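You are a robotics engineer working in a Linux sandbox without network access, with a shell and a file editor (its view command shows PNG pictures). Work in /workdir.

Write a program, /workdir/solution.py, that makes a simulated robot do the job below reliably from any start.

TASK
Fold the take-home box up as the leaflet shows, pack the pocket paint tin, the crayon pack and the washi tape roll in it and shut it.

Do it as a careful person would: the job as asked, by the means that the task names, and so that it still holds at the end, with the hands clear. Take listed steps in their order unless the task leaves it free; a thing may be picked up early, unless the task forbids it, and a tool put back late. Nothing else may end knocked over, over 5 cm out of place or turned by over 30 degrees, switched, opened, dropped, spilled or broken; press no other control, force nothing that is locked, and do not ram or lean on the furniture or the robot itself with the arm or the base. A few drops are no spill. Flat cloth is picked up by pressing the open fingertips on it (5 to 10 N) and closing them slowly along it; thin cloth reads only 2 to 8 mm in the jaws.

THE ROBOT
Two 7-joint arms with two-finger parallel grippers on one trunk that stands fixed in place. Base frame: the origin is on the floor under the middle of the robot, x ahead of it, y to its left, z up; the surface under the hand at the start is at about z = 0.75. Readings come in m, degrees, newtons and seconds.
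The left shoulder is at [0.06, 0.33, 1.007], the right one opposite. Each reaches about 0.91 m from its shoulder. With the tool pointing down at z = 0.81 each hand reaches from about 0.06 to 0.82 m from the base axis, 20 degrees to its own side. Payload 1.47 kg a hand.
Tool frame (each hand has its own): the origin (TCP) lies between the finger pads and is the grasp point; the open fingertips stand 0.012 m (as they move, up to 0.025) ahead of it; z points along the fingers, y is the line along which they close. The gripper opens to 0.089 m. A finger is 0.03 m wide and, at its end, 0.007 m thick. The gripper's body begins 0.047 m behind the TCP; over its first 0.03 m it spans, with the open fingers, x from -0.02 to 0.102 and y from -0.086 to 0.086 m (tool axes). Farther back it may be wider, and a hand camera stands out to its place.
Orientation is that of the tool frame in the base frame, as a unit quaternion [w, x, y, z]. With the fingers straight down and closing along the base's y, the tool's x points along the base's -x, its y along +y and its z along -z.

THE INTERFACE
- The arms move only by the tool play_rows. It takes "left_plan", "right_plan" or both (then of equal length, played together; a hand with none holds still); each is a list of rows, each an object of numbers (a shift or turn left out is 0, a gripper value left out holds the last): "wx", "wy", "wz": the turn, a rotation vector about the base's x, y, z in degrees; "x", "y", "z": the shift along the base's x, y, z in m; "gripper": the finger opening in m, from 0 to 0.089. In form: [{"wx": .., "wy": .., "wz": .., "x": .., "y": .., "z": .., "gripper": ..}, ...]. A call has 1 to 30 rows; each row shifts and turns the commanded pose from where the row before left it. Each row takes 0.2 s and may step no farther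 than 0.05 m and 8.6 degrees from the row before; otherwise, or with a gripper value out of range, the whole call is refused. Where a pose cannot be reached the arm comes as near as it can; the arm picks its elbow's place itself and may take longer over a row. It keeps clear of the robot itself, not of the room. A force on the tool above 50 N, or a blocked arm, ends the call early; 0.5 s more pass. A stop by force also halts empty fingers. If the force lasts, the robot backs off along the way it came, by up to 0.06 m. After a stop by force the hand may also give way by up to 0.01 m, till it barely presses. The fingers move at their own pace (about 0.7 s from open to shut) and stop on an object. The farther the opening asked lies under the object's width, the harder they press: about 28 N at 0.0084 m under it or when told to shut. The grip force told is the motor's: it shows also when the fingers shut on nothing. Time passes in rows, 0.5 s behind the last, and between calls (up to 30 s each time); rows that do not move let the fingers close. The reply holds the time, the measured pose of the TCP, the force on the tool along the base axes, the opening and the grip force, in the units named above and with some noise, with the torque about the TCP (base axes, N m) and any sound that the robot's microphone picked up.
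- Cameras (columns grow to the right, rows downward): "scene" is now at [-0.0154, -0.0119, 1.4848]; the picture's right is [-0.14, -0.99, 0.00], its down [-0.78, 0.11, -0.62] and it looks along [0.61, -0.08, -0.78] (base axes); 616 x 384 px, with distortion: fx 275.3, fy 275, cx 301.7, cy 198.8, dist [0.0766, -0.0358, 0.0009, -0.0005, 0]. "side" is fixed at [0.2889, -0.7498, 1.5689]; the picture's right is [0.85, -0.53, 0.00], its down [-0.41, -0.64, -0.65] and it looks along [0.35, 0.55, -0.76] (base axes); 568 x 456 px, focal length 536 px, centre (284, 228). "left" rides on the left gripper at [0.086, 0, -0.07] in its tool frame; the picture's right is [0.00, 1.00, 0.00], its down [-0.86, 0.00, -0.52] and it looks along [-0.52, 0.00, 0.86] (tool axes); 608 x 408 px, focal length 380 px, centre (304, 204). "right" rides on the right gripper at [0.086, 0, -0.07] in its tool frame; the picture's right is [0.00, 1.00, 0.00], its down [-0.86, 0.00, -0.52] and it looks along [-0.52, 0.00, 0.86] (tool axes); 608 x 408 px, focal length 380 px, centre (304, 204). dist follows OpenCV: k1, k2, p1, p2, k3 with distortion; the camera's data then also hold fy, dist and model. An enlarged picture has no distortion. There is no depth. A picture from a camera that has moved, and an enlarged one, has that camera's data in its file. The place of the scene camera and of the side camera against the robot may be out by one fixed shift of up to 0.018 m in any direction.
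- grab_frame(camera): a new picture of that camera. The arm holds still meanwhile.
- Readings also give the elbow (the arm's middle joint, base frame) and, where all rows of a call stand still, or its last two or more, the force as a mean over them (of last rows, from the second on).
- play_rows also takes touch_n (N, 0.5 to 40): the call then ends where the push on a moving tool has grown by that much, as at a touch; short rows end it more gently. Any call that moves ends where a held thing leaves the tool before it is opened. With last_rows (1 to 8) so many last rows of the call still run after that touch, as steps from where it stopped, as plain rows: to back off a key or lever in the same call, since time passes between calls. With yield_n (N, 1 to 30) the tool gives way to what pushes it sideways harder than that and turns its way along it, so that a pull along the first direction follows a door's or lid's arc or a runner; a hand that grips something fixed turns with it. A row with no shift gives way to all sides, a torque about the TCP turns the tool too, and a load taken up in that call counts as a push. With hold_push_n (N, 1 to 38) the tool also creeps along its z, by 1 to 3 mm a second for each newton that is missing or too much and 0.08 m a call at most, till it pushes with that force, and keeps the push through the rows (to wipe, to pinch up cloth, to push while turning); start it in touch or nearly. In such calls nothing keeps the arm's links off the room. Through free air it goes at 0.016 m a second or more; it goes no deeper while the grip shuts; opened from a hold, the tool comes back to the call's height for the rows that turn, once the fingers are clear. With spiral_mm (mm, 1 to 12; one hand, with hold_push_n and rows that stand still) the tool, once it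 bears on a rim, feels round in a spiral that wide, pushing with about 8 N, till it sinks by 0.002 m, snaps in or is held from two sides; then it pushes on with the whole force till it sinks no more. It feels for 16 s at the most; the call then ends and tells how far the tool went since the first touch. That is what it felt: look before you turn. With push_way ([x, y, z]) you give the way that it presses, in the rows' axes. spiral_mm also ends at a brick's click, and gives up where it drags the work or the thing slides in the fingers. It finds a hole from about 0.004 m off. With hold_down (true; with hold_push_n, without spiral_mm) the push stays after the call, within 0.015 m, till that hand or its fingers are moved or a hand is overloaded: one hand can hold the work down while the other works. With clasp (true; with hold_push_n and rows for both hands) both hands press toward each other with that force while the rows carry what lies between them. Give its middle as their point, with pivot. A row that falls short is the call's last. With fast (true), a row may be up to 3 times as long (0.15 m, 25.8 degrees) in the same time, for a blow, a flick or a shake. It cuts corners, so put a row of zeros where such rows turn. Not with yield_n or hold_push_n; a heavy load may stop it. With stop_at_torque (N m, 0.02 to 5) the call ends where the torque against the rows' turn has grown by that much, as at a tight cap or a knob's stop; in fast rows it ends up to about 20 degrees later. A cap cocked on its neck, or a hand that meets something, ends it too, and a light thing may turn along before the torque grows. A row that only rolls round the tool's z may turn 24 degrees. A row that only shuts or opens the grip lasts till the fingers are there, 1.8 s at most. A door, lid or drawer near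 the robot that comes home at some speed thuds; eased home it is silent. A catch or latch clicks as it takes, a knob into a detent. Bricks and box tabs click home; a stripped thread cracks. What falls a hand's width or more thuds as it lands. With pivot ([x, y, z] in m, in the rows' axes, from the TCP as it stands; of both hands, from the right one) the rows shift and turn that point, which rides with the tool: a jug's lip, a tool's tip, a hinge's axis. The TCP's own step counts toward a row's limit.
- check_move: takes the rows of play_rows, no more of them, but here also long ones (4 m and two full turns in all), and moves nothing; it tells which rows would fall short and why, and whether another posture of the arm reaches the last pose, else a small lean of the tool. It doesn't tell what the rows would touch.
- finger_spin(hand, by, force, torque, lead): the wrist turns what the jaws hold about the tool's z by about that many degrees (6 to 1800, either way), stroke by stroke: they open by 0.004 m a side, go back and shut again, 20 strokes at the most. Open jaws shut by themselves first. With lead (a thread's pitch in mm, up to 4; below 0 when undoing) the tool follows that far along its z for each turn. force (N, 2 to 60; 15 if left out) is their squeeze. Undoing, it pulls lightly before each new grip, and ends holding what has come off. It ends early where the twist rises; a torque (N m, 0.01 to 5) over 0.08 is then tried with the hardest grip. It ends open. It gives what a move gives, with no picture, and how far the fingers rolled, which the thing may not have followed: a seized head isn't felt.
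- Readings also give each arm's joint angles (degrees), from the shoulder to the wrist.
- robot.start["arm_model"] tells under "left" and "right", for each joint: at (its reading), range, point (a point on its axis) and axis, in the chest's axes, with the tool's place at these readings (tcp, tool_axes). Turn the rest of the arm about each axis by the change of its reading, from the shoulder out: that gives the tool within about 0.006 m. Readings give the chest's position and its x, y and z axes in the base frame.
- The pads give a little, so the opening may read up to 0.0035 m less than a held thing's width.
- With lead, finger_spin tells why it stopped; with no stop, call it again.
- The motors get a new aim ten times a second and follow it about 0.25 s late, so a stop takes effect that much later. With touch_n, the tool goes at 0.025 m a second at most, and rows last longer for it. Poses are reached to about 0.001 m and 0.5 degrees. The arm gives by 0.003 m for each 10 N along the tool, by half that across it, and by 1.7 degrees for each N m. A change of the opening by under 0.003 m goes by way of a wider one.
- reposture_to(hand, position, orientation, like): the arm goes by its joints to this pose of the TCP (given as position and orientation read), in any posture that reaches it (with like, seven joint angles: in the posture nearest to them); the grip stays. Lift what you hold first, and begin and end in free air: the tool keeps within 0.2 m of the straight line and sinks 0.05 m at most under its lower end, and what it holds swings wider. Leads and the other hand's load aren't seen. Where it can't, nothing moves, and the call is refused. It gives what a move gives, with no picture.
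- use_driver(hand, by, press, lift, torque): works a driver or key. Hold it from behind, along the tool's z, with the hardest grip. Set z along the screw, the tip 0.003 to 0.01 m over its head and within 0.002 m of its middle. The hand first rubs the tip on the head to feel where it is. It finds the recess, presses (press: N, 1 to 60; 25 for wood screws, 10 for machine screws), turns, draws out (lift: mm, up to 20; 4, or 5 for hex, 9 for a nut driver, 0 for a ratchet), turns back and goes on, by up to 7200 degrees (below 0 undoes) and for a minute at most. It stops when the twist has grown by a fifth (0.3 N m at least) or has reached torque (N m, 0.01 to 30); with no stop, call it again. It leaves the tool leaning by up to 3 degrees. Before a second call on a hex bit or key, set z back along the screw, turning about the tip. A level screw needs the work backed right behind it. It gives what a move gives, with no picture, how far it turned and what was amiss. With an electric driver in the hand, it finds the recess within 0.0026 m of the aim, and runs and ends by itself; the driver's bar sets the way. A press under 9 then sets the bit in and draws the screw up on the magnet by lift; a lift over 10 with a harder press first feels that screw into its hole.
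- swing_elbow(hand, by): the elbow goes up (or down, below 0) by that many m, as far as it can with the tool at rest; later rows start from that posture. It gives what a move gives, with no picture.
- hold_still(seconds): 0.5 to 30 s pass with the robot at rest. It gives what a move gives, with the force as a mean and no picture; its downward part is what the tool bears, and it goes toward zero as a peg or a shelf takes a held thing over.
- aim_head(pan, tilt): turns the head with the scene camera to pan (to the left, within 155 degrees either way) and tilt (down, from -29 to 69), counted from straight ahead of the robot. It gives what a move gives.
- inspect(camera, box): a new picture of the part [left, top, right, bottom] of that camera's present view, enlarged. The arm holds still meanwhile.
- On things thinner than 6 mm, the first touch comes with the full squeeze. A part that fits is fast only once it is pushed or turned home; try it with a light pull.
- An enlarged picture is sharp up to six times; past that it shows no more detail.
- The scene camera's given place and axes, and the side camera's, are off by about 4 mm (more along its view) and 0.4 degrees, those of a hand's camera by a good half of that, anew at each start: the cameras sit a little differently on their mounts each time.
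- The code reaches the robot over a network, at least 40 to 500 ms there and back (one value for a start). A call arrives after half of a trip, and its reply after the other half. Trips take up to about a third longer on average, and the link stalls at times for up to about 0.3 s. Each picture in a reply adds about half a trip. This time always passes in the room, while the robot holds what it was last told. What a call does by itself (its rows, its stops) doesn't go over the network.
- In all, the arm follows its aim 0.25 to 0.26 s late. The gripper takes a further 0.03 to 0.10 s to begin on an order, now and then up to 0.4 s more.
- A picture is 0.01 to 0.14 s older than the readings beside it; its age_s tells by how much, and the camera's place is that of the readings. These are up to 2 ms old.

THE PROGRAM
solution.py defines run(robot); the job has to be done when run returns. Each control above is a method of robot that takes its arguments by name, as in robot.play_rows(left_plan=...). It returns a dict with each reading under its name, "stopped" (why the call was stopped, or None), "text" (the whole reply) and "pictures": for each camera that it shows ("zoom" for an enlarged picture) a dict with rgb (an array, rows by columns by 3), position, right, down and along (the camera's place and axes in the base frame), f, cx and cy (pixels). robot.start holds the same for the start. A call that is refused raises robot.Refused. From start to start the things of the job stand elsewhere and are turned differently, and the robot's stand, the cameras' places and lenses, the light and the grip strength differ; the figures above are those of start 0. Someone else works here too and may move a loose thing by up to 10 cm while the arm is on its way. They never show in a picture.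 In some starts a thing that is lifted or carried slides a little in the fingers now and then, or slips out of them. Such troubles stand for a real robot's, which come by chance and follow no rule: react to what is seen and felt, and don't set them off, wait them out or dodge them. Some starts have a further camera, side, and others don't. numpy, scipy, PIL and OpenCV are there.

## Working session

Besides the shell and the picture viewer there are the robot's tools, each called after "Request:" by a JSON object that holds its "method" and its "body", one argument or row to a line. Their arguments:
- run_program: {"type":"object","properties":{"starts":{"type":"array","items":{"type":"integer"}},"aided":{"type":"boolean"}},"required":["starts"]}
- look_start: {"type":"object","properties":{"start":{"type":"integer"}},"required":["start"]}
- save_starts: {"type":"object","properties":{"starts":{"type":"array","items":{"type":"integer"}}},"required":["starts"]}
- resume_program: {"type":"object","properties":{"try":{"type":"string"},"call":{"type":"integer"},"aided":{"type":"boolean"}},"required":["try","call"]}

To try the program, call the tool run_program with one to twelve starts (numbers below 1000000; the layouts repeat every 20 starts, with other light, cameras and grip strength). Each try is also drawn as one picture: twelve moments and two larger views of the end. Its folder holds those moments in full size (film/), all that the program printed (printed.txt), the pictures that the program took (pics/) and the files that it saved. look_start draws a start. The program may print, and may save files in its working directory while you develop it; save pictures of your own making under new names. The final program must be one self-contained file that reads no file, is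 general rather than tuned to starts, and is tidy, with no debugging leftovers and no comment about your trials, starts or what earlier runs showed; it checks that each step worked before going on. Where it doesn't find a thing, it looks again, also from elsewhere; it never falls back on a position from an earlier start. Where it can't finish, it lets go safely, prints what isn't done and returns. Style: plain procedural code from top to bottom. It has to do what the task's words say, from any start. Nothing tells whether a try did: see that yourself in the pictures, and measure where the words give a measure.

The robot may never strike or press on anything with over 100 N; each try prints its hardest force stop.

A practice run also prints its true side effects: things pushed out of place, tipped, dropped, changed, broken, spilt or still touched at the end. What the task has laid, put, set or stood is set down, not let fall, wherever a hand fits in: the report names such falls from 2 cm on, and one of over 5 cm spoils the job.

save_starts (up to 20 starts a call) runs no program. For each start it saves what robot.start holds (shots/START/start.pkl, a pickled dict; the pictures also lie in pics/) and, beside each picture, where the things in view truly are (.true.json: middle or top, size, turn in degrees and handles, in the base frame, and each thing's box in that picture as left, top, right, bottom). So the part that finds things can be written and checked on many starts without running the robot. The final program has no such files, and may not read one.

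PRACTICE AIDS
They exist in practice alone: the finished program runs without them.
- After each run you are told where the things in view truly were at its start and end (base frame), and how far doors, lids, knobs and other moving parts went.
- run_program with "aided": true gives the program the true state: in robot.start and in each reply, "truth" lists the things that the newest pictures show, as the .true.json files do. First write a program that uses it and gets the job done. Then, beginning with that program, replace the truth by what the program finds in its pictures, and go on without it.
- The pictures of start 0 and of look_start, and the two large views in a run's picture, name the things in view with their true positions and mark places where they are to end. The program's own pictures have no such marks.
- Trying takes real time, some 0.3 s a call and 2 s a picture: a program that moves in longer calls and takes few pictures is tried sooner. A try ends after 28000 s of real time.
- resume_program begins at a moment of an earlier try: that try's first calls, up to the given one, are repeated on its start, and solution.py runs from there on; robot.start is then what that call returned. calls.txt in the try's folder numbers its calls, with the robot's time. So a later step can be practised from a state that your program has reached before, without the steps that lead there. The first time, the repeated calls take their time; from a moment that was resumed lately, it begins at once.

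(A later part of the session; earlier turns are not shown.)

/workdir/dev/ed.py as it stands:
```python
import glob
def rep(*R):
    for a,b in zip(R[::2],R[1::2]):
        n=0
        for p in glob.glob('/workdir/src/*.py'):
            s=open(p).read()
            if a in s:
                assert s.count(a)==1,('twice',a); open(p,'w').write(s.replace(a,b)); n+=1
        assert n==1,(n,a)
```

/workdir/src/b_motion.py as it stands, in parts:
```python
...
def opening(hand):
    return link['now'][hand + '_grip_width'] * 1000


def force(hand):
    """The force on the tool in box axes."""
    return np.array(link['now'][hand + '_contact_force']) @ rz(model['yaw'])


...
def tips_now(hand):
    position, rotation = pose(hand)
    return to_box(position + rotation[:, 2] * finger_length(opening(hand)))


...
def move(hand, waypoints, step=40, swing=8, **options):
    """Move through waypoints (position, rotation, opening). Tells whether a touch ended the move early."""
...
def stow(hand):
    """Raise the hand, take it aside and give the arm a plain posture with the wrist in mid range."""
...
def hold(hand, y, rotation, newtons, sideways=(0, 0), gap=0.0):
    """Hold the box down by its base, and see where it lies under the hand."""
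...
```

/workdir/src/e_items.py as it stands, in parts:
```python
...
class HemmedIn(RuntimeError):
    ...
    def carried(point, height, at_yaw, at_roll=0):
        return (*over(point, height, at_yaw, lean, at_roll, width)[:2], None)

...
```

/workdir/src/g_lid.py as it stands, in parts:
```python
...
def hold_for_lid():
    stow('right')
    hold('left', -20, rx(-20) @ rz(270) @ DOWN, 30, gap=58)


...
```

Request:
{"method": "run_program", "body": {
  "starts": [627,620]
}}

```text
start 627: the program ran to its end; ended at 151 s after 82 calls; force stops 0; side effects: kit box is still touched; picture: runs/108_start627/film.png
truly, at the start (base frame, m): take-home box middle [0.469, -0.135, 0.751], turned 164.0 degrees; pocket paint tin middle [0.474, 0.206, 0.759], turned 72.0 degrees; take-home box inside top [0.469, -0.136, 0.753], turned 164.0 degrees; crayon pack middle [0.673, 0.22, 0.759], turned 165.0 degrees; washi tape roll middle [0.373, 0.112, 0.759], turned 45.0 degrees; take-home box right side middle [0.365, -0.105, 0.751], turned to -0.0 degrees (shut 90.0, open 0.0); take-home box front wall middle [0.501, -0.026, 0.751], turned to -0.0 degrees (shut 90.0, open 0.0); take-home box back wall middle [0.438, -0.244, 0.751], turned to -0.0 degrees (shut 90.0, open 0.0); take-home box left side middle [0.573, -0.165, 0.751], turned to -0.0 degrees (shut 90.0, open 0.0); take-home box right front ear middle [0.397, 0.003, 0.751], turned to -0.0 degrees (shut 90.0, open 0.0); take-home box wall top middle [0.509, 0.003, 0.751], turned to -0.0 degrees (shut 90.0, open 0.0); take-home box right back ear middle [0.334, -0.213, 0.751], turned to 0.0 degrees (shut 90.0, open 0.0); take-home box inner wall middle [0.517, 0.031, 0.751],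 turned to -0.0 degrees (shut 90.0, open 0.0); take-home box left front ear middle [0.604, -0.057, 0.751], turned to -0.0 degrees (shut 90.0, open 0.0); take-home box left back ear middle [0.542, -0.273, 0.751], turned to 0.0 degrees (shut 90.0, open 0.0); take-home box lid middle [0.408, -0.347, 0.751], turned to 0.0 degrees (shut 90.0, open 0.0)
truly, at the end (base frame, m): take-home box middle [0.473, -0.135, 0.751], turned 165.0 degrees; pocket paint tin middle [0.474, 0.206, 0.759], turned 72.0 degrees; take-home box inside top [0.472, -0.137, 0.753], turned 165.0 degrees; crayon pack middle [0.673, 0.22, 0.759], turned 165.0 degrees; washi tape roll middle [0.352, 0.157, 0.759], turned 45.0 degrees; take-home box front wall middle [0.502, -0.026, 0.752], turned to 0.0 degrees (shut 90.0, open 0.0); take-home box wall top middle [0.51, 0.003, 0.752], turned to -0.0 degrees (shut 90.0, open 0.0); take-home box right side middle [0.391, -0.114, 0.778], turned to 83.9 degrees (shut 90.0, open 0.0); take-home box right front ear middle [0.407, -0.004, 0.776], turned to -26.1 degrees (shut 90.0, open 0.0); take-home box inner wall middle [0.517, 0.031, 0.752], turned to -0.0 degrees (shut 90.0, open 0.0); take-home box left front ear middle [0.606, -0.054, 0.752], turned to 0.0 degrees (shut 90.0, open 0.0); take-home box left side middle [0.577, -0.163, 0.752], turned to 0.0 degrees (shut 90.0, open 0.0); take-home box back wall middle [0.444, -0.245, 0.752], turned to 0.0 degrees (shut 90.0, open 0.0); take-home box right back ear middle [0.351, -0.216, 0.776], turned to -26.1 degrees (shut 90.0, open 0.0); take-home box left back ear middle [0.548, -0.272, 0.752], turned to 0.0 degrees (shut 90.0, open 0.0); take-home box lid middle [0.416, -0.349, 0.752], turned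 to -0.1 degrees (shut 90.0, open 0.0)
truly, parts that move: take-home box right side turns from 90 (shut) to 0 (open) degrees: -0 at the start, -0 to 154.7 on the way, 83.9 at the end; take-home box front wall turns from 90 (shut) to 0 (open) degrees: -0 at the start, -0 to -0 on the way, 0 at the end; take-home box back wall turns from 90 (shut) to 0 (open) degrees: -0 at the start, -0 to 0.1 on the way, 0 at the end; take-home box left side turns from 90 (shut) to 0 (open) degrees: -0 at the start, -0 to -0 on the way, 0 at the end; take-home box right front ear turns from 90 (shut) to 0 (open) degrees: -0 at the start, -56.4 to -0 on the way, -26.1 at the end; take-home box wall top turns from 90 (shut) to 0 (open) degrees: -0 at the start, -0 to -0 on the way, -0 at the end; take-home box right back ear turns from 90 (shut) to 0 (open) degrees: 0 at the start, -56.3 to 0 on the way, -26.1 at the end; take-home box inner wall turns from 90 (shut) to 0 (open) degrees: -0 at the start, -0 to -0 on the way, -0 at the end
#0 find the blank @0 t=0
#1 make room @25 t=46
  L27 (469,-134,-16.1)
  work [ 450. -110.    0.]
#2 fold the first side @48 t=82
  L49 (469,-134,-16.1)
  L56 (470,-135,-16.2)
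  L69 (470,-135,-16.1) sN=19
  L82 (472,-135,-14.9) sN=82 efN=-27 ebN=-26
The box is folded, packed and shut.

start 620: the program ran to its end; ended at 248 s after 156 calls; force stops 1, the hardest at 50 N; side effects: kit box is still touched; picture: runs/108_start620/film.png
truly, at the start (base frame, m): take-home box middle [0.626, -0.22, 0.751], turned -179.0 degrees; pocket paint tin middle [0.51, 0.098, 0.759], turned 156.0 degrees; take-home box inside top [0.626, -0.221, 0.753], turned -179.0 degrees; crayon pack middle [0.786, 0.158, 0.759], turned -171.0 degrees; washi tape roll middle [0.634, 0.047, 0.759], turned -111.0 degrees; take-home box right side middle [0.518, -0.222, 0.751], turned to -0.0 degrees (shut 90.0, open 0.0); take-home box right back ear middle [0.52, -0.334, 0.751], turned to 0.0 degrees (shut 90.0, open 0.0); take-home box right front ear middle [0.516, -0.109, 0.751], turned to -0.0 degrees (shut 90.0, open 0.0); take-home box back wall middle [0.628, -0.333, 0.751], turned to -0.0 degrees (shut 90.0, open 0.0); take-home box right lid wing middle [0.533, -0.446, 0.751], turned to 0.0 degrees (shut 90.0, open 0.0); take-home box front wall middle [0.624, -0.106, 0.751], turned to -0.0 degrees (shut 90.0, open 0.0); take-home box wall top middle [0.623, -0.076, 0.751], turned to -0.0 degrees (shut 90.0, open 0.0); take-home box lid middle [0.631, -0.441, 0.751], turned to 0.0 degrees (shut 90.0, open 0.0); take-home box inner wall middle [0.622, -0.047, 0.751], turned to -0.0 degrees (shut 90.0, open 0.0); take-home box left side middle [0.734, -0.217, 0.751], turned to -0.0 degrees (shut 90.0, open 0.0); take-home box left back ear middle [0.736, -0.33, 0.751], turned to 0.0 degrees (shut 90.0, open 0.0)
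truly, at the end (base frame, m): take-home box middle [0.523, -0.063, 0.751], turned 180.0 degrees; pocket paint tin middle [0.506, 0.261, 0.759], turned 156.0 degrees; take-home box inside top [0.523, -0.065, 0.753], turned 180.0 degrees; crayon pack middle [0.69, 0.185, 0.759], turned -170.0 degrees; washi tape roll middle [0.604, 0.242, 0.759], turned -111.0 degrees; take-home box front wall middle [0.523, 0.05, 0.752], turned to 0.0 degrees (shut 90.0, open 0.0); take-home box wall top middle [0.523, 0.08, 0.752], turned to -0.0 degrees (shut 90.0, open 0.0); take-home box right side middle [0.44, -0.063, 0.778], turned to 87.4 degrees (shut 90.0, open 0.0); take-home box right front ear middle [0.425, 0.046, 0.777], turned to -29.9 degrees (shut 90.0, open 0.0); take-home box inner wall middle [0.523, 0.11, 0.752], turned to -0.0 degrees (shut 90.0, open 0.0); take-home box left front ear middle [0.631, 0.05, 0.752], turned to 0.1 degrees (shut 90.0, open 0.0); take-home box left side middle [0.631, -0.063, 0.752], turned to 0.1 degrees (shut 90.0, open 0.0); take-home box back wall middle [0.523, -0.176, 0.752], turned to 0.0 degrees (shut 90.0, open 0.0); take-home box right back ear middle [0.425, -0.171, 0.777], turned to -29.9 degrees (shut 90.0, open 0.0); take-home box left back ear middle [0.631, -0.175, 0.752], turned to 0.1 degrees (shut 90.0, open 0.0); take-home box lid middle [0.523, -0.284, 0.752], turned to -0.0 degrees (shut 90.0, open 0.0)
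truly, parts that move: take-home box right side turns from 90 (shut) to 0 (open) degrees: -0 at the start, -0 to 157.4 on the way, 87.4 at the end; take-home box right back ear turns from 90 (shut) to 0 (open) degrees: 0 at the start, -65.8 to 0 on the way, -29.9 at the end; take-home box right front ear turns from 90 (shut) to 0 (open) degrees: -0 at the start, -65.8 to 0.1 on the way, -29.9 at the end; take-home box back wall turns from 90 (shut) to 0 (open) degrees: -0 at the start, -0.1 to 0.2 on the way, 0 at the end; take-home box right lid wing turns from 90 (shut) to 0 (open) degrees: 0 at the start, 0 to 0 on the way, 0 at the end; take-home box front wall turns from 90 (shut) to 0 (open) degrees: -0 at the start, -0 to 0.3 on the way, 0 at the end; take-home box wall top turns from 90 (shut) to 0 (open) degrees: -0 at the start, -0 to -0 on the way, -0 at the end; take-home box lid turns from 90 (shut) to 0 (open) degrees: 0 at the start, -0.2 to 0.1 on the way, -0 at the end
#0 find the blank @0 t=0
#1 make room @25 t=40
  L27 (626,-218,1.3)
  work [520. -60.   0.]
#2 fold the first side @86 t=127
  L87 (626,-218,1.3)
  L94 (628,-220,1.3)
  L107 (628,-219,1.3) sN=20
Could not fold the first side: the right hand was stopped in row 11 (left hand): the force on the tool passed its limit at 50 N (the readings are from after the stop); the commanded pose is now the measured one.
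  L124 (626,-218,2.5) sN=75 efN=-3 ebN=-2
#2 fold the first side @124 t=191
  L125 (626,-218,2.5)
  L136 (519,-59,0.3)
  L142 (521,-61,0.1)
  L156 (521,-61,0.1) sN=85 efN=-30 ebN=-31
The box is folded, packed and shut.
```

```bash
cd /workdir; cat runs/108_start627/trace.txt | sed -n '18,45p' | cut -c1-200; echo; diff <(cut -d' ' -f2- runs/108_start627/calls.txt) <(cut -d' ' -f2- runs/106_start627/calls.txt) | head -40; sed -n 24,70p runs/106_start627/calls.txt | tr '\n' ';'; echo; sed -n 24,60p runs/108_start627/calls.txt | tr '\n' ';'; echo; grep -n -B8 -A4 "STOP\|limit" runs/108_start620/trace.txt | cut -c1-220; cat runs/108_start620/stops.txt
```

```text
22 t44 stow.grip:204 R[ -16.  -386.7  264.9] F[-1.  0.  0.] g0.0/18
23 t46 find_blank.stow:244 R[ -16.1 -387.8  265.2] F[0. 1. 1.] g0.0/18
29 t53 pick.hover:810 L[-161.4  213.9  105.7] F[-0. -1. -0.] g79.4/0
30 t55 pick.settle:215 L[-162.2  212.5  105.9] F[-0. -1. -0.] g79.4/0
32 t57 pick.hover:810 L[-161.1  211.7  104.3] F[-0.  1.  0.] g69.8/0
33 t58 transfer.pick:852 L[-161.4  211.3   63.6] F[-0. -1. -0.] g69.8/0
34 t62 transfer.pick:853 L[-160.4  210.3    4.3] F[-1. -0. -1.] g69.8/0
35 t63 pick.grip:204 L[-160.7  210.4    0.2] F[ 1. -0.  1.] g46.0/22
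36 t65 make_room.transfer:877 L[-193.8  248.2   37.3] F[-0. -0.  1.] g46.0/22
37 t68 make_room.transfer:879 L[-193.2  246.9    0.5] F[-1. -0.  1.] g46.0/21 STOP stopped in row 10 (left hand): the force on the tool changed
38 t69 release.grip:204 L[-193.3  246.9    1.5] F[-0. -0.  0.] g53.4/0
39 t70 transfer.release:830 L[-193.9  246.9   27. ] F[ 0. -0. -1.] g53.4/0
40 t72 release.rise:223 L[-193.8  248.2  113.1] F[ 0.  1. -0.] g53.4/0
41 t73 rise.settle:215 L[-193.6  248.1  112.9] F[-0. -1.  0.] g53.4/0
42 t74 make_room.transfer:891 L[-193.   248.4  116.6] F[-0. -0. -0.] g80.1/0
43 t75 transfer.settle:215 L[-193.   248.3  116.7] F[-0.  0. -0.] g80.1/0
45 t77 rise.settle:215 L[-193.   248.3  116.6] F[-0. -0. -1.] g80.1/0
46 t80 make_room.stow:238 L[-288.1  501.2  275.2] F[ 2. -0. -0.] g80.1/0
47 t81 stow.grip:204 L[-288.6  501.1  266.4] F[-1.  0. -0.] g0.1/18
48 t82 make_room.stow:244 L[-289.6  503.3  266.5] F[ 1. -0. -0.] g0.1/18
50 t87 hold.approach:257 L[ 0.1 48.5 11.3] F[ 0. -1.  0.] g0.1/18
51 t88 fold_side.hold:287 L[ 0.1 49.3  5.2] F[-0. -0.  1.] g0.1/18 STOP stopped in row 1 (left hand): the force on the tool changed 
52 t90 hold.press:263 L[ 1.4 48.5  3.6] F[-4.  2. 14.] g0.1/18
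53 t92 brace.press:263 L[ 1.4 48.5  3.3] F[-2.  3. 26.] g0.1/18
54 t94 brace.press:263 L[ 1.4 48.5  3.3] F[ 2.  1. 29.] g0.1/17
55 t95 brace.press:263 L[ 1.4 48.5  3.4] F[ 6. -1. 28.] g0.1/18
57 t100 fold_side.approach:257 R[-162.4   35.    91.5] F[-0.  0.  0.] g0.0/18 L[-0.3 49.4  3.4] F[ 6. -1. 28.] g0.1/18
58 t102 fold_side.prise:948 R[-159.6   35.7    8. ] F[0. 1. 0.] g0.0/18 L[-0.3 49.4  3.4] F[ 6. -1. 28.] g0.1/18

4c4
< 8.8 s reposture_to
---
> 8.9 s reposture_to
7,23c7,25
< 17.3 s play_rows
< 18.6 s reposture_to
< 19.9 s aim_head
< 20.2 s grab_frame
< 24.5 s play_rows
< 26.4 s play_rows
< 26.7 s grab_frame
< 30.1 s play_rows
< 31.3 s play_rows
< 31.6 s grab_frame
< 35.0 s play_rows
< 36.1 s play_rows
< 36.4 s grab_frame
< 37.8 s play_rows
< 42.8 s play_rows
< 44.4 s play_rows
< 46.0 s reposture_to
---
> 17.1 s play_rows
> 18.4 s reposture_to
> 19.7 s aim_head
> 19.9 s grab_frame
> 23.7 s play_rows
> 24.9 s play_rows
> 25.1 s grab_frame
> 28.6 s play_rows
> 29.8 s play_rows
> 30.0 s grab_frame
> 33.4 s play_rows
> 34.6 s play_rows
> 34.9 s grab_frame
> 36.3 s play_rows
> 41.3 s play_rows
> 42.9 s play_rows
> 44.5 s reposture_to
24 44.8 s inspect;25 45.8 s grab_frame;26 46.3 s inspect;27 46.9 s inspect;28 47.5 s grab_frame;29 51.4 s play_rows;30 53.4 s play_rows;31 53.7 s grab_frame;32 55.2 s play_rows;33 56.4 s play_rows;34 59.8 s play_rows;35 61.1 s play_rows;36 63.4 s play_rows;37 66.3 s play_rows;38 67.5 s play_rows;39 68.8 s play_rows;40 70.0 s play_rows;41 71.4 s play_rows;42 72.6 s play_rows;43 73.8 s play_rows;44 75.0 s play_rows;45 77.5 s play_rows;46 79.1 s play_rows;47 80.2 s reposture_to;48 80.4 s inspect;49 81.0 s inspect;50 81.7 s grab_frame;51 82.2 s inspect;52 86.6 s play_rows;53 88.0 s play_rows;54 89.8 s play_rows;55 91.6 s play_rows;56 93.4 s play_rows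;57 95.2 s play_rows;58 95.5 s inspect;59 100.2 s play_rows;60 101.6 s play_rows;61 103.4 s play_rows;62 104.8 s play_rows;63 106.0 s play_rows;64 109.8 s play_rows;65 111.9 s play_rows;66 113.4 s play_rows;67 114.6 s play_rows;68 118.1 s play_rows;69 119.2 s play_rows;70 120.2 s reposture_to;
24 46.3 s inspect;25 47.3 s grab_frame;26 47.8 s inspect;27 48.3 s inspect;28 49.0 s grab_frame;29 52.9 s play_rows;30 54.9 s play_rows;31 55.2 s grab_frame;32 57.1 s play_rows;33 58.3 s play_rows;34 61.5 s play_rows;35 62.9 s play_rows;36 65.1 s play_rows;37 68.1 s play_rows;38 69.3 s play_rows;39 70.5 s play_rows;40 71.9 s play_rows;41 73.1 s play_rows;42 74.1 s play_rows;43 75.3 s play_rows;44 75.6 s grab_frame;45 77.0 s play_rows;46 79.6 s play_rows;47 81.2 s play_rows;48 82.2 s reposture_to;49 82.4 s inspect;50 86.7 s play_rows;51 88.1 s play_rows;52 89.9 s play_rows;53 91.8 s play_rows;54 93.6 s play_rows;55 95.4 s play_rows;56 95.7 s inspect;57 100.4 s play_rows;58 102.5 s play_rows;59 104.2 s play_rows;60 105.6 s play_rows;
19-23 t40 find_blank.stow:244 R[-294.2 -264.6  266.2] F[ 0. -0. -0.] g0.0/22
20-29 t46 pick.hover:810 L[171.8 376.9 111. ] F[-0.  1. -0.] g79.9/0
21-30 t47 pick.settle:215 L[171.6 375.6 110.1] F[-1.  0.  0.] g79.9/0
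22-32 t48 pick.hover:810 L[168.  372.6 108.8] F[-0.  0.  0.] g65.9/0
23-33 t50 transfer.pick:852 L[167.8 372.   70.1] F[-0. -0.  0.] g65.9/0
24-34 t52 transfer.pick:853 L[167.5 372.1   8.4] F[ 0. -0.  0.] g65.9/0
25-35 t54 pick.grip:204 L[169.1 373.3   5.7] F[ 0. -1.  2.] g42.2/25
26-36 t56 make_room.transfer:877 L[ 74.6 400.2  43.3] F[ 0.  0. -1.] g42.2/26
27:37 t59 make_room.transfer:879 L[ 74.4 401.    5.7] F[-1. -1.  0.] g42.2/25 STOP stopped in row 10 (left hand): the force on the tool changed
28-38 t60 release.grip:204 L[ 73.4 401.2   6.4] F[-1.  0. -1.] g48.7/0
29-39 t61 transfer.release:830 L[ 64.8 399.4  31.8] F[ 0. -0.  0.] g48.7/0
30-40 t62 release.rise:223 L[ 64.9 399.2 112.9] F[ 1.  1. -0.] g48.7/0
31-41 t63 rise.settle:215 L[ 65.  399.2 113.5] F[ 0.  0. -0.] g48.7/0
--
37-48 t72 stow_both.stow:244 L[-280.7  654.3  265.5] F[ 0.  0. -0.] g0.2/23
38-50 t76 pick.hover:810 L[-112.1  320.3  107.4] F[1. 0. 0.] g80.0/0
39-51 t78 pick.settle:215 L[-112.1  320.2  107.5] F[-0. -0.  0.] g80.0/0
40-53 t79 pick.hover:810 L[-105.9  318.4  104.2] F[ 0.  1. -1.] g74.1/0
41-54 t80 transfer.pick:852 L[-106.6  318.7   64.3] F[ 0. -0.  0.] g74.1/0
42-55 t83 transfer.pick:853 L[-105.3  317.1    2.4] F[ 1. -1. -0.] g74.1/0
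43-56 t84 pick.grip:204 L[-104.9  315.3    0.5] F[-1. -0.  7.] g50.2/25
44-57 t87 make_room.transfer:877 L[-106.3  479.9   35.3] F[-0.  0. -1.] g50.2/25
45:58 t90 make_room.transfer:879 L[-105.2  479.7    0.6] F[-1.  1.  0.] g50.2/25 STOP stopped in row 10 (left hand): the force on the tool changed
46-59 t91 release.grip:204 L[-105.2  479.8    1.8] F[-0.  1.  0.] g57.3/0
47-60 t92 transfer.release:830 L[-106.   480.7   28.3] F[-0. -1. -0.] g57.3/0
48-61 t93 release.rise:223 L[-106.3  481.7  115.8] F[ 0.  0. -0.] g57.3/0
49-62 t94 rise.settle:215 L[-106.3  481.4  116.4] F[-0.  1. -0.] g57.3/0
--
51-64 t96 transfer.settle:215 L[-106.6  480.3  114.9] F[ 0. -2. -0.] g79.9/0
52-66 t99 pick.hover:810 L[ 14.6 266.9 102. ] F[-0. -0.  0.] g79.9/0
53-67 t101 pick.settle:215 L[ 15.1 267.1 100.7] F[-1.  0. -0.] g79.9/0
54-69 t102 pick.hover:810 L[ 15.  263.3 105.9] F[ 0. -1. -1.] g70.1/0
55-70 t103 transfer.pick:852 L[ 14.4 263.9  66.6] F[ 1. -0.  1.] g70.1/0
56-71 t106 transfer.pick:853 L[ 15.1 262.8   6.7] F[-0. -1.  1.] g70.1/0
57-72 t107 pick.grip:204 L[ 15.1 263.1   1.7] F[-0. -1. -0.] g45.8/24
58-73 t110 make_room.transfer:877 L[-11.5 459.   39.4] F[-1. -0. -0.] g45.8/24
59:74 t113 make_room.transfer:879 L[ -9.8 458.8   1.4] F[-1.  0.  0.] g45.8/24 STOP stopped in row 10 (left hand): the force on the tool changed
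60-75 t114 release.grip:204 L[-10.9 459.2   2.5] F[-1. -0.  0.] g52.5/0
61-76 t115 transfer.release:830 L[-10.7 458.9  28.5] F[ 1. -1.  0.] g52.5/0
62-77 t116 release.rise:223 L[-12.1 458.9 114.8] F[-0.  0. -0.] g52.5/0
63-78 t118 rise.settle:215 L[-11.9 458.9 114.7] F[ 0. -0.  0.] g52.5/0
64-79 t118 make_room.transfer:891 L[ -9.6 460.6 113.8] F[-0.  0. -1.] g79.6/0
65-80 t119 transfer.settle:215 L[ -9.7 460.8 113.9] F[-1. -0. -1.] g79.6/0
66-82 t120 stow.rise:223 L[-10.1 460.6 120.8] F[0. 0. 0.] g79.6/0
67-83 t121 rise.settle:215 L[ -9.9 460.5 120.8] F[ 1.  1. -0.] g79.6/0
68-84 t124 make_room.stow:238 L[-282.1  653.   273.6] F[ 1.  0. -0.] g79.6/0
69-85 t126 stow.grip:204 L[-282.  653.  265.] F[-0.  0.  1.] g0.2/23
70-86 t127 make_room.stow:244 L[-281.   654.5  265.9] F[-0. -1.  0.] g0.2/23
71-88 t131 hold.approach:257 L[-0.2 50.6 10.7] F[ 0.  0. -1.] g0.2/22
72:89 t133 fold_side.hold:287 L[-0.1 50.9  4.9] F[-0.  1.  1.] g0.2/23 STOP stopped in row 1 (left hand): the force on the tool changed 
73-90 t134 hold.press:263 L[ 1.7 49.5  3.8] F[-3.  3. 12.] g0.2/22
74-91 t136 brace.press:263 L[ 2.3 49.1  3.5] F[-4.  5. 27.] g0.2/23
75-92 t137 brace.press:263 L[ 2.3 49.1  3.6] F[ 3.  1. 27.] g0.2/22
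76-93 t139 brace.press:263 L[ 2.3 49.2  3.6] F[ 7. -2. 29.] g0.2/22
--
86-104 t158 fold_side.stow:238 R[-304.1 -272.6  266.7] F[ 1.  1. -1.] g0.0/22 L[-0.3 51.3  3.6] F[ 7. -1. 28.] g0.2/22
87-105 t158 stow.grip:204 R[-304.4 -272.3  266.9] F[-0.  0.  0.] g0.0/23 L[-0.3 51.3  3.6] F[ 6. -1. 28.] g0.2/23
88-106 t159 fold_side.stow:244 R[-304.1 -273.   266.1] F[1. 0. 1.] g0.0/22 L[-0.3 51.3  3.6] F[ 4. -1. 28.] g0.2/22
89-108 t161 brace.press:263 L[-0.2 51.4  3.7] F[ 7. -1. 19.] g0.2/22
90-109 t163 brace.press:263 L[-0.3 51.4  3.6] F[ 2. -0. 19.] g0.2/23
91-110 t166 fold_side.approach:257 R[-159.9  -39.2   90.7] F[ 1.  0. -1.] g0.0/23 L[-0.4 51.3  3.7] F[ 3.  1. 18.] g0.2/22
92-111 t168 _run_code.fold_side:987 R[-158.3  -41.7    4.7] F[-0.  1.  1.] g0.0/23 L[-0.5 51.3  3.7] F[ 2.  1. 18.] g0.2/23
93-112 t172 _run_code.fold_side:988 R[-69.1 -42.8  38.3] F[-3.  0. -0.] g0.0/22 L[ 0.5 51.7  3.4] F[ 3. -1. 18.] g0.2/22
94:113 t175 _run_code.fold_side:991 R[-50.4 -43.1  41.6] F[ 2. -1.  6.] g0.0/22 STOP stopped in row 11 (left hand): the force on the tool passed 
95-114 t177 stow.rise:223 L[  2.2  53.2 118. ] F[-0.  0. -1.] g0.2/0 R[-50.9 -42.5  40.9] F[2. 0. 6.] g0.0/22
96-115 t179 rise.settle:215 L[  1.7  53.2 119.3] F[-0. -0. -0.] g0.2/0 R[-51.  -42.5  40.8] F[ 2. -1.  6.] g0.0/22
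97-116 t182 let_go.stow:238 L[-282.8  657.1  265. ] F[-0. -0. -0.] g0.2/0 R[-51.3 -42.2  40.4] F[ 1. -0.  5.] g0.0/22
98-117 t183 stow.grip:204 L[-282.3  656.8  265.2] F[ 1.  0. -1.] g0.2/0 R[-51.3 -42.2  40.4] F[ 2. -1.  5.] g0.0/22
--
108-129 t202 hold.slide_box:1021 R[-81.5 -28.5  26.4] F[ 0. -1. -0.] g2.7/25
109-130 t203 slide_box.grip:204 R[-81.3 -28.5  26.2] F[ 1. -0.  1.] g30.0/0
110-131 t204 stow.rise:223 R[-79.9 -29.4 120. ] F[ 1. -1.  0.] g30.0/0
111-132 t205 rise.settle:215 R[-80.1 -29.4 119.5] F[ 1. -0.  0.] g30.0/0
112-133 t208 slide_box.stow:238 R[-192.3 -439.7  265.5] F[-0. -1. -0.] g30.0/0
113-134 t209 stow.grip:204 R[-192.1 -439.7  265.8] F[0. 0. 0.] g0.0/23
114-135 t210 slide_box.stow:244 R[-189.8 -440.   266.1] F[ 1.  0. -0.] g0.0/22
115-137 t214 hold.approach:257 L[-2.2 50.2 11.4] F[ 0.  0. -1.] g0.2/0
116:138 t216 fold_side.hold:287 L[-2.8 50.8  5.2] F[-0.  1.  2.] g0.2/0 STOP stopped in row 1 (left hand): the force on the tool changed 
117-139 t217 hold.press:263 L[-0.9 50.3  3.3] F[-4.  6. 15.] g0.7/1
118-140 t219 brace.press:263 L[-0.9 50.5  2.4] F[-2.  3. 27.] g1.2/5
119-141 t220 brace.press:263 L[-1.  50.5  2.6] F[ 5. -1. 27.] g1.2/12
120-143 t222 brace.press:263 L[-3.1 53.   2.5] F[ 2. -1. 18.] g1.4/4
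113 {'right_plan': [{'x': 0.0017773082047641538, 'y': 4.0857954408409114e-05, 'z': -0.00022222222222217168, 'wx': 0.0, 'wy': 0.0, 'wz': 0.0}, {'x': 0.0017773082047641538, 'y': 4.085795440835227e-05, 'z': -0.0002222222222222854, 'wx': 0.0, 'wy': 0.0, 'wz': 0.0}, {'x': 0.0017773082047641538, 'y': 4.0857954408409114e-05, 'z': -0.00022222222222217168, 'wx': 0.0, 'wy': 0.0, 'wz': 0.0}, {'x': 0.0017773082047641538, 'y': 4.0857954408409114e-05, 'z': -0.0002222222222222854, 'wx': 0.0, 'wy': 0.0, 'wz': 0.0}, {'x': 0.0017773082047642674, 'y': 4.085795440835227e-05, 'z': -0.00022222222222217168, 'wx': 0.0, 'wy': 0.0, 'wz': 0.0}, {'x': 0.0017773082047641538, 'y': 4.0857954408409114e-05, 'z': -0.0002222222222222854, 'wx': 0.0, 'wy': 0.0, 'wz': 0.0}, {'x': 0.0017773082047641538, 'y': 4.0857954408409114e-05, 'z': -0.00022222222222217168, 'wx': 0.0, 'wy': 0.0, 'wz': 0.0}, {'x': 0.0017773082047641538, 'y': 4.085795440835227e-05, 'z': -0.0002222222222222854, 'wx': 0.0, 'wy': 0.0, 'wz': 0.0}, {'x': 0.0017773082047641538, 'y': 4.0857954408409114e-05, 'z': -0.00022222222222217168, 'wx': 0.0, 'wy': 0.0, 'wz': 0.0}, {'x': 0.0012853746838026154, 'y': 2.9549056313214804e-05, 'z': -0.0012142857142856656, 'wx': 0.0, 'wy': 0.0, 'wz': 0.0}, {'x': 0.0012853746838027292, 'y': 2.9549056313214804e-05, 'z': -0.0012142857142857792, 'wx': 0.0, 'wy': 0.0, 'wz': 0.0}, {'x': 0.0012853746838026154, 'y': 2.9549056313214804e-05, 'z': -0.0012142857142856656, 'wx': 0.0, 'wy': 0.0, 'wz': 0.0}, {'x': 0.0012853746838027292, 'y': 2.9549056313214804e-05, 'z': -0.0012142857142857792, 'wx': 0.0, 'wy': 0.0, 'wz': 0.0}, {'x': 0.0012853746838026154, 'y': 2.9549056313214804e-05, 'z': -0.0012142857142856656, 'wx': 0.0, 'wy': 0.0, 'wz': 0.0}, {'x': 0.0012853746838027292, 'y': 2.9549056313214804e-05, 'z': -0.0012142857142857792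, 'wx': 0.0, 'wy': 0.0, 'wz': 0.0}, {'x': 0.0012853746838026154, 'y': 2.9549056313214804e-05, 'z': -0.0012142857142856656, 'wx': 0.0, 'wy': 0.0, 'wz': 0.0}, {'x': 0.0012853746838026154, 'y': 2.9549056313214804e-05, 'z': -0.0012142857142856656, 'wx': 0.0, 'wy': 0.0, 'wz': 0.0}, {'x': 0.0012853746838027292, 'y': 2.9549056313214804e-05, 'z': -0.0012142857142857792, 'wx': 0.0, 'wy': 0.0, 'wz': 0.0}, {'x': 0.0012853746838026154, 'y': 2.9549056313214804e-05, 'z': -0.0012142857142856656, 'wx': 0.0, 'wy': 0.0, 'wz': 0.0}, {'x': 0.0012853746838027292, 'y': 2.9549056313214804e-05, 'z': -0.0012142857142857792, 'wx': 0.0, 'wy': 0.0, 'wz': 0.0}, {'x': 0.0012853746838026154, 'y': 2.9549056313214804e-05, 'z': -0.0012142857142856656, 'wx': 0.0, 'wy': 0.0, 'wz': 0.0}, {'x': 0.0012853746838027292, 'y': 2.9549056313214804e-05, 'z': -0.0012142857142857792, 'wx': 0.0, 'wy': 0.0, 'wz': 0.0}, {'x': 0.0012853746838026154, 'y': 2.9549056313214804e-05, 'z': -0.0012142857142856656, 'wx': 0.0, 'wy': 0.0, 'wz': 0.0}]}
t: 174.9
left_position: [0.6256, -0.1572, 0.7769]
left_orientation: [0.227, 0.974, 0.015, 0.012]
left_contact_force: [-1.5, 0.1, 2.5]
left_wrist_torque: [-0.06, 0.01, -0.05]
left_grip_width: 0.0002
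left_gripper_force: 0.0
left_joint angles: [23.8, 60.4, 20.7, 66.7, 5.1, 38.9, 30.0]
left_elbow: [0.3079, 0.1997, 1.1088]
right_position: [0.5789, -0.2635, 0.8158]
right_orientation: [0.001, 1.0, 0.011, -0.017]
right_contact_force: [2.2, -1.0, 6.0]
right_wrist_torque: [-0.03, -0.12, -0.06]
right_grip_width: 0.0
right_gripper_force: 22.4
right_joint angles: [-17.2, 25.2, 26.4, 112.7, -14.7, 47.4, 16.1]
right_elbow: [0.2271, -0.3578, 1.2498]
right joints allow a turn about the tool's z of: [170.0, -220.0]
chest position: [-0.0001, 0.0, 1.0069]
chest axes: [[1.0, 0.0, 0.0002], [0.0, 1.0, 0.0], [-0.0002, 0.0, 1.0]]
head pan, tilt: [-7.9, 55.0]
stops so far: 1, the hardest at 50 N
stopped in row 11 (left hand): the force on the tool passed its limit at 50 N (the readings are from after the stop); the commanded pose is now the measured one
```

View /workdir/runs/106_start627/film.png

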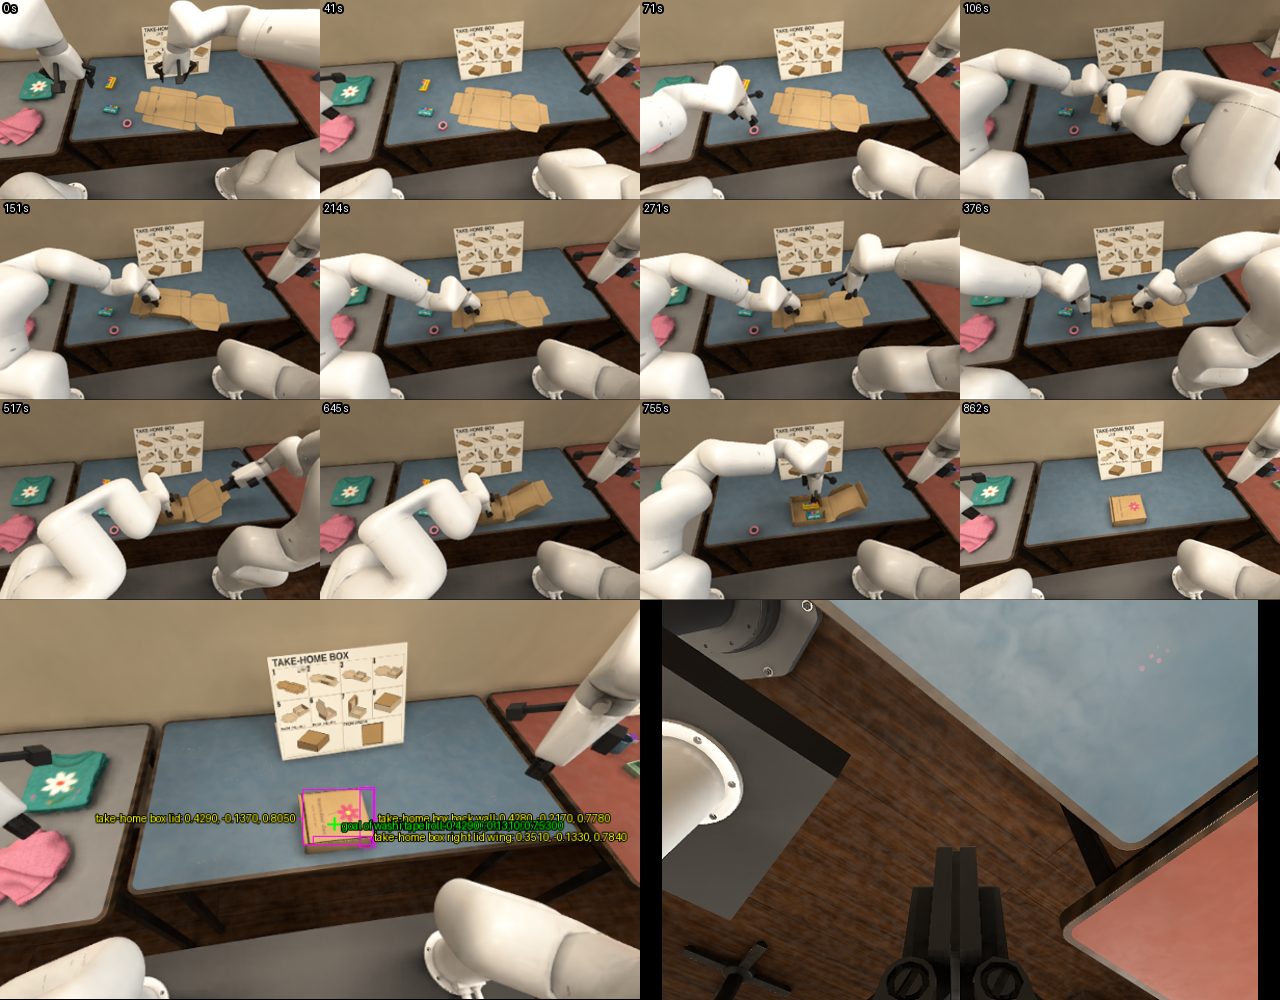

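```bash
cd /workdir; cp -r src dev/src_bak3; PYTHONPATH=dev python - <<'EOF'
from ed import rep
rep("""def hold_for_lid():
    stow('right')
    hold(""","""def hold_for_lid():
    \"\"\"Hold the box with spread fingers so that it cannot turn, and set them down anew if they begin to buckle.\"\"\"
    stow('right')
    if tips_now('left')[2] < 6.5:
        stow('left')
    hold(""")
rep("""            raise RuntimeError(f'the {name} did not come up')
    lifted = rest""","""            raise RuntimeError(f'the {name} did not come up')
        hold_for_lid()
    lifted = rest""")
rep("if opening(hand) > 1.5 and force(hand)[2] < 12:","if 1.5 < opening(hand) < 55 and force(hand)[2] < 12:")
rep("move('left', [carried(goal, floor - 7, end_yaw)], step=4, touch_n=3)","move('left', [carried(goal, floor + height, end_yaw) for height in np.linspace(2, -7, 7)], 4, touch_n=3)")
EOF
cat dev/harness.py; tail -n +322 runs/107_start621/calls.txt | head -22 | tr '\n' ';'
```

```text
# ======== dev harness
import pickle,base64,traceback
np.set_printoptions(precision=1,suppress=True,linewidth=200)
DEV=dict(n=0,truth={},last=[])
_call,_look,_run=call,look,run
SH={'front wall':'A','wall top':'B','inner wall':'C','far side':'sF','near side':'sN','far front ear':'efF','near front ear':'efN','far back ear':'ebF','near back ear':'ebN','back wall':'bk','lid':'lid','far wing':'wF','near wing':'wN','flap':'fl'}
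def tname(k): return 'take-home box '+k.replace('far ','left ').replace('near ','right ').replace('wing','lid wing').replace('flap','lid flap')
DEV['tp']={}
def extra(r,hs):
    out=''
    for h in hs:
        J=r[h+'_joint angles']
        out+=''.join(f' J{i+1}={J[i]:.0f}' for i in (0,2,4,6) if abs(J[i])>168)+(f' J6={J[5]:.0f}' if abs(J[5])<12 or abs(J[5])>115 else '')
    for h in aim:
        J=np.array(r[h+'_joint angles'])
        if h not in hs and h in DEV and np.abs(J-DEV[h]).max()>1.5: out+=f' idle {h} {DEV[h].round()}->{J.round()}'
        DEV[h]=J
    T={t['name']:t for t in r.get('truth') or []}
    for k,v in SH.items():
        t=T.get(tname(k))
        if t and abs(t['now']-DEV['tp'].get(k,0))>1.5: out+=f" {v}={t['now']:.0f}"; DEV['tp'][k]=t['now']
    return out
def call(control,**a):
    DEV['n']+=1
    r=_call(control,**a)
    if 'left_position' in r:
        fr=[f for f in traceback.extract_stack()[:-1] if f.name not in('f','run','<module>','call','move')][-2:]
        hs=[h for h in aim if h+'_plan' in a or a.get('hand')==h]
        if control not in('grab_frame','inspect'):
            o=[h for h in aim if h not in hs and np.linalg.norm(force(h))>3]
            DEV.setdefault('tr',open('trace.txt','w')) if 'tr' not in DEV else 0
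            DEV['tr'].write(f"{DEV['n']} t{r['t']:.0f} {fr[0].name[:10]}.{fr[1].name[:10]}:{fr[1].lineno} "+' '.join(f"{h[0].upper()}{tips_now(h)} F{force(h).round()} g{opening(h):.1f}/{r[h+'_gripper_force']:.0f}" for h in hs+o)+(' STOP '+r['stopped'][:60] if r.get('stopped') else '')+' '.join(re.findall('heard.*',r['text']))+extra(r,hs)+'\n'); DEV['tr'].flush()
    if r.get('truth'): DEV['last']={t['name']:t for t in r['truth']}
    if r.get('stopped') and 'as much as was asked' not in r['stopped'] and 'held thing' not in r['stopped']: open('stops.txt','a').write(f"{DEV['n']} {a}\n{r['text']}\n")
    for l in r['text'].split('\n'):
        if 'out of reach' in l or 'leant' in l or 'thud' in l: print('  >>',DEV['n'],l[:160]); open('stops.txt','a').write(f"{DEV['n']} {a}\n{r['text']}\n")
    return r
DEV['prev']={}
_fit_box=fit_box
def fit_box(shot,guesses):
    T=DEV['last']
    pickle.dump(dict(shot={k:v for k,v in shot.items() if k in('rgb','position','right','down','along','f','fy','cx','cy','dist','camera')},model=dict(model),guesses=list(guesses),table=np.packbits(link['table']),step=DEV.get('step'),truth={k:T[tname(k)]['now'] for k in SH if T and tname(k) in T}),open(f"look{DEV['n']:04d}.pkl",'wb'))
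    return _fit_box(shot,guesses)
def look(*a,**k):
    try: _look(*a,**k)
    finally:
        T=DEV['last']; out=f"  L{DEV['n']} ({model['x']:.0f},{model['y']:.0f},{model['yaw']:.1f})"
        if T and 'take-home box' in T:
            fr=panel_frames(model); A=[];B=[]
            for k in ['base',*SH]:
                t=T.get(tname(k) if k!='base' else 'take-home box')
                if t and (k=='base' or k in('far side','near side','back wall','front wall','lid')):
                    st={**model,**{q:T[tname(q)]['now'] for q in SH if tname(q) in T}}; R,s_=panel_frames(st)[k]
                    o=np.array(PANELS[k][3]); A.append(to_box(R@[*(o.max(0)+o.min(0))/2,0]+s_)[:2]); B.append(to_box(np.array(t['centre'])*1000)[:2])
            A=np.array(A);B=np.array(B); a=A-A.mean(0); b=B-B.mean(0)
            y=np.degrees(np.arctan2((a[:,0]*b[:,1]-a[:,1]*b[:,0]).sum(),(a*b).sum()+1e-9)); e=B.mean(0)-rz(y)[:2,:2]@A.mean(0)
            out+=f" e({-e[0]:.1f},{-e[1]:.1f},{-y:.1f})"
        for k,v in SH.items():
            t=T.get(tname(k)) if T else None; cur=(model[k],t['now'] if t else None); old=DEV['prev'].get(k,(0,0))
            if abs(cur[0]-old[0])>2 or (t and abs(cur[1]-(old[1] or 0))>2):
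                out+=f" {v}={cur[0]:.0f}"+(f"/{cur[1]:.0f}" if t else ''); DEV['prev'][k]=cur
            if t and abs(cur[0]-cur[1])>7:
                out+=f" !{v}={cur[0]:.0f}/{cur[1]:.0f}"
                if OPT.get('patch'): model[k]=cur[1]
        open('looks.txt','a').write(out+'\n')
        if OPT.get('v'): print(out)
def wrap(i,title,step):
    def f(*a):
        keep={k:v for k,v in link.items() if k in('work','sides','gains','clearance')}
        pickle.dump(dict(model=dict(model),link=keep,n=DEV['n'],t=link['now']['t']),open(f'state{i}_{DEV["n"]}.pkl','wb'))
        out=f"#{i} {title} @{DEV['n']} t={link['now']['t']:.0f}"; open('looks.txt','a').write(out+'\n')
        if OPT.get('v'): print(out)
        DEV['tries']=DEV.get('tries',0)+1 if DEV.get('step')==i else 0; DEV['step']=i
        if DEV['tries']>OPT.get('retries',4): raise SystemExit
        step(*a)
        if i==1: print('  work',link['work'])
    return f
def run(robot):
    global STEPS
    STEPS=[(t,wrap(i,t,s),a) for i,(t,s,a) in enumerate(STEPS)][OPT.get('first',0):OPT.get('last',99)+1]
    if 'state' in OPT:
        st=min(pickle.loads(__import__('zlib').decompress(base64.b64decode(OPT['state']))),key=lambda s:abs(s['t']-robot.start.get('t',s['t']))); DEV['n']=st['n']; OPT['arm']=st['arm']
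        def restore():
            if 'left_position' not in link['now']: call('hold_still',seconds=0.5)
            model.update(st['model']); link.update(st['link']); link['scene']=photo('scene'); link['table']=find_table(link['scene']); link['clearance']=link.get('clearance',np.full(GRID.shape[:2],500.)).astype(np.float32)
        STEPS.insert(0,('restore',restore,()))
        if 'left_position' not in robot.start:
            r=robot.hold_still(seconds=0.5); DEV['n']+=1; robot.start={**robot.start,**r}
        if 'arm_model' not in robot.start: robot.start['arm_model']=OPT['arm']
    try: _run(robot)
    except SystemExit: print('dev stop')
322 559.0 s play_rows;323 559.8 s reposture_to;324 559.9 s inspect;325 560.1 s grab_frame;326 560.3 s inspect;327 565.1 s play_rows;328 566.5 s play_rows;329 567.2 s play_rows;330 573.9 s play_rows;331 575.2 s play_rows;332 578.8 s play_rows;333 579.8 s play_rows;334 580.8 s play_rows;335 581.8 s play_rows;336 584.4 s play_rows;337 585.7 s play_rows;338 586.6 s reposture_to;339 586.7 s inspect;340 590.4 s play_rows;341 592.4 s play_rows;342 594.2 s play_rows;343 597.5 s play_rows;
```

```bash
cd /workdir; python dev/build.py dev first=10 last=11 v=1 retries=2 from=106_start621
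```

```text
resume 106_start621 call 324
```

Request:
{"method": "resume_program", "body": {
  "try": "106_start621",
  "call": 324
}}

```text
start 621: the program ran to its end; ended at 654 s after 54 calls; force stops 0; side effects: kit box is still touched; picture: runs/109_start621/film.png
truly, at the start (base frame, m): take-home box middle [0.473, -0.179, 0.751], turned 141.0 degrees; pocket paint tin middle [0.453, 0.156, 0.759], turned -111.0 degrees; take-home box inside top [0.472, -0.18, 0.753], turned 141.0 degrees; crayon pack middle [0.603, 0.113, 0.759], turned -110.0 degrees; washi tape roll middle [0.384, 0.069, 0.759], turned -89.0 degrees; take-home box right front ear middle [0.459, -0.024, 0.751], turned to -0.0 degrees (shut 90.0, open 0.0); take-home box back wall middle [0.402, -0.267, 0.751], turned to -0.0 degrees (shut 90.0, open 0.0); take-home box right back ear middle [0.318, -0.199, 0.751], turned to 0.0 degrees (shut 90.0, open 0.0); take-home box inner wall middle [0.581, -0.045, 0.751], turned to -0.0 degrees (shut 90.0, open 0.0); take-home box right side middle [0.389, -0.111, 0.751], turned to -0.0 degrees (shut 90.0, open 0.0); take-home box wall top middle [0.563, -0.068, 0.751], turned to -0.0 degrees (shut 90.0, open 0.0); take-home box front wall middle [0.544, -0.091, 0.751], turned to -0.0 degrees (shut 90.0, open 0.0); take-home box left back ear middle [0.486, -0.334, 0.751], turned to 0.0 degrees (shut 90.0, open 0.0); take-home box left side middle [0.557, -0.247, 0.751], turned to -0.0 degrees (shut 90.0, open 0.0); take-home box lid middle [0.334, -0.351, 0.751], turned to -0.0 degrees (shut 90.0, open 0.0); take-home box right lid wing middle [0.256, -0.293, 0.751], turned to 0.0 degrees (shut 90.0, open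 0.0)
truly, at the end (base frame, m): take-home box middle [0.432, -0.132, 0.751], turned 179.0 degrees; pocket paint tin middle [0.451, 0.192, 0.759], turned -111.0 degrees; take-home box inside top [0.432, -0.133, 0.753], turned 179.0 degrees; washi tape roll middle [0.346, 0.149, 0.759], turned -90.0 degrees; take-home box right side middle [0.35, -0.13, 0.778], turned to 89.6 degrees (shut 90.0, open 0.0); take-home box left side middle [0.514, -0.133, 0.778], turned to 89.6 degrees (shut 90.0, open 0.0); take-home box right back ear middle [0.378, -0.215, 0.778], turned to 87.4 degrees (shut 90.0, open 0.0); take-home box left back ear middle [0.483, -0.219, 0.778], turned to 83.9 degrees (shut 90.0, open 0.0); take-home box inner wall middle [0.434, -0.052, 0.778], turned to 85.4 degrees (shut 90.0, open 0.0); take-home box front wall middle [0.434, -0.045, 0.778], turned to 89.5 degrees (shut 90.0, open 0.0); take-home box back wall middle [0.43, -0.242, 0.763], turned to 25.6 degrees (shut 90.0, open 0.0); take-home box wall top middle [0.434, -0.048, 0.804], turned to 93.8 degrees (shut 90.0, open 0.0); take-home box right front ear middle [0.381, -0.047, 0.778], turned to 89.6 degrees (shut 90.0, open 0.0); take-home box lid middle [0.428, -0.329, 0.826], turned to 13.6 degrees (shut 90.0, open 0.0); take-home box right lid wing middle [0.351, -0.318, 0.844], turned to 89.2 degrees (shut 90.0, open 0.0); take-home box lid flap middle [0.427, -0.39, 0.899], turned to 56.5 degrees (shut 90.0, open 0.0)
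truly, parts that move: take-home box right front ear turns from 90 (shut) to 0 (open) degrees: -0 at the start, -0 to 89.6 on the way, 89.6 at the end; take-home box back wall turns from 90 (shut) to 0 (open) degrees: -0 at the start, -0 to 41 on the way, 25.6 at the end; take-home box right back ear turns from 90 (shut) to 0 (open) degrees: 0 at the start, 0 to 87.4 on the way, 87.4 at the end; take-home box inner wall turns from 90 (shut) to 0 (open) degrees: -0 at the start, -0 to 85.4 on the way, 85.4 at the end; take-home box right side turns from 90 (shut) to 0 (open) degrees: -0 at the start, -0 to 89.7 on the way, 89.6 at the end; take-home box wall top turns from 90 (shut) to 0 (open) degrees: -0 at the start, -0 to 93.9 on the way, 93.8 at the end; take-home box front wall turns from 90 (shut) to 0 (open) degrees: -0 at the start, -0 to 89.5 on the way, 89.5 at the end; take-home box left back ear turns from 90 (shut) to 0 (open) degrees: 0 at the start, 0 to 86 on the way, 83.9 at the end
#10 fold the far wing @325 t=560
  L332 (430,-129,-0.9) A=90 B=90 C=90 sF=91 sN=88 efF=90 efN=90 ebF=84 ebN=90 bk=27 lid=12 wN=88
  L339 (431,-129,-0.9)
  L352 (430,-130,-1.1) lid=8 wF=67
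  L353 (430,-130,-1.1)
  L366 (431,-129,-1.1) lid=12 wF=91
#11 fold the flap @366 t=635
  L367 (431,-129,-1.1)
  L378 (431,-129,-1.2) fl=57
The box is folded, packed and shut.
```

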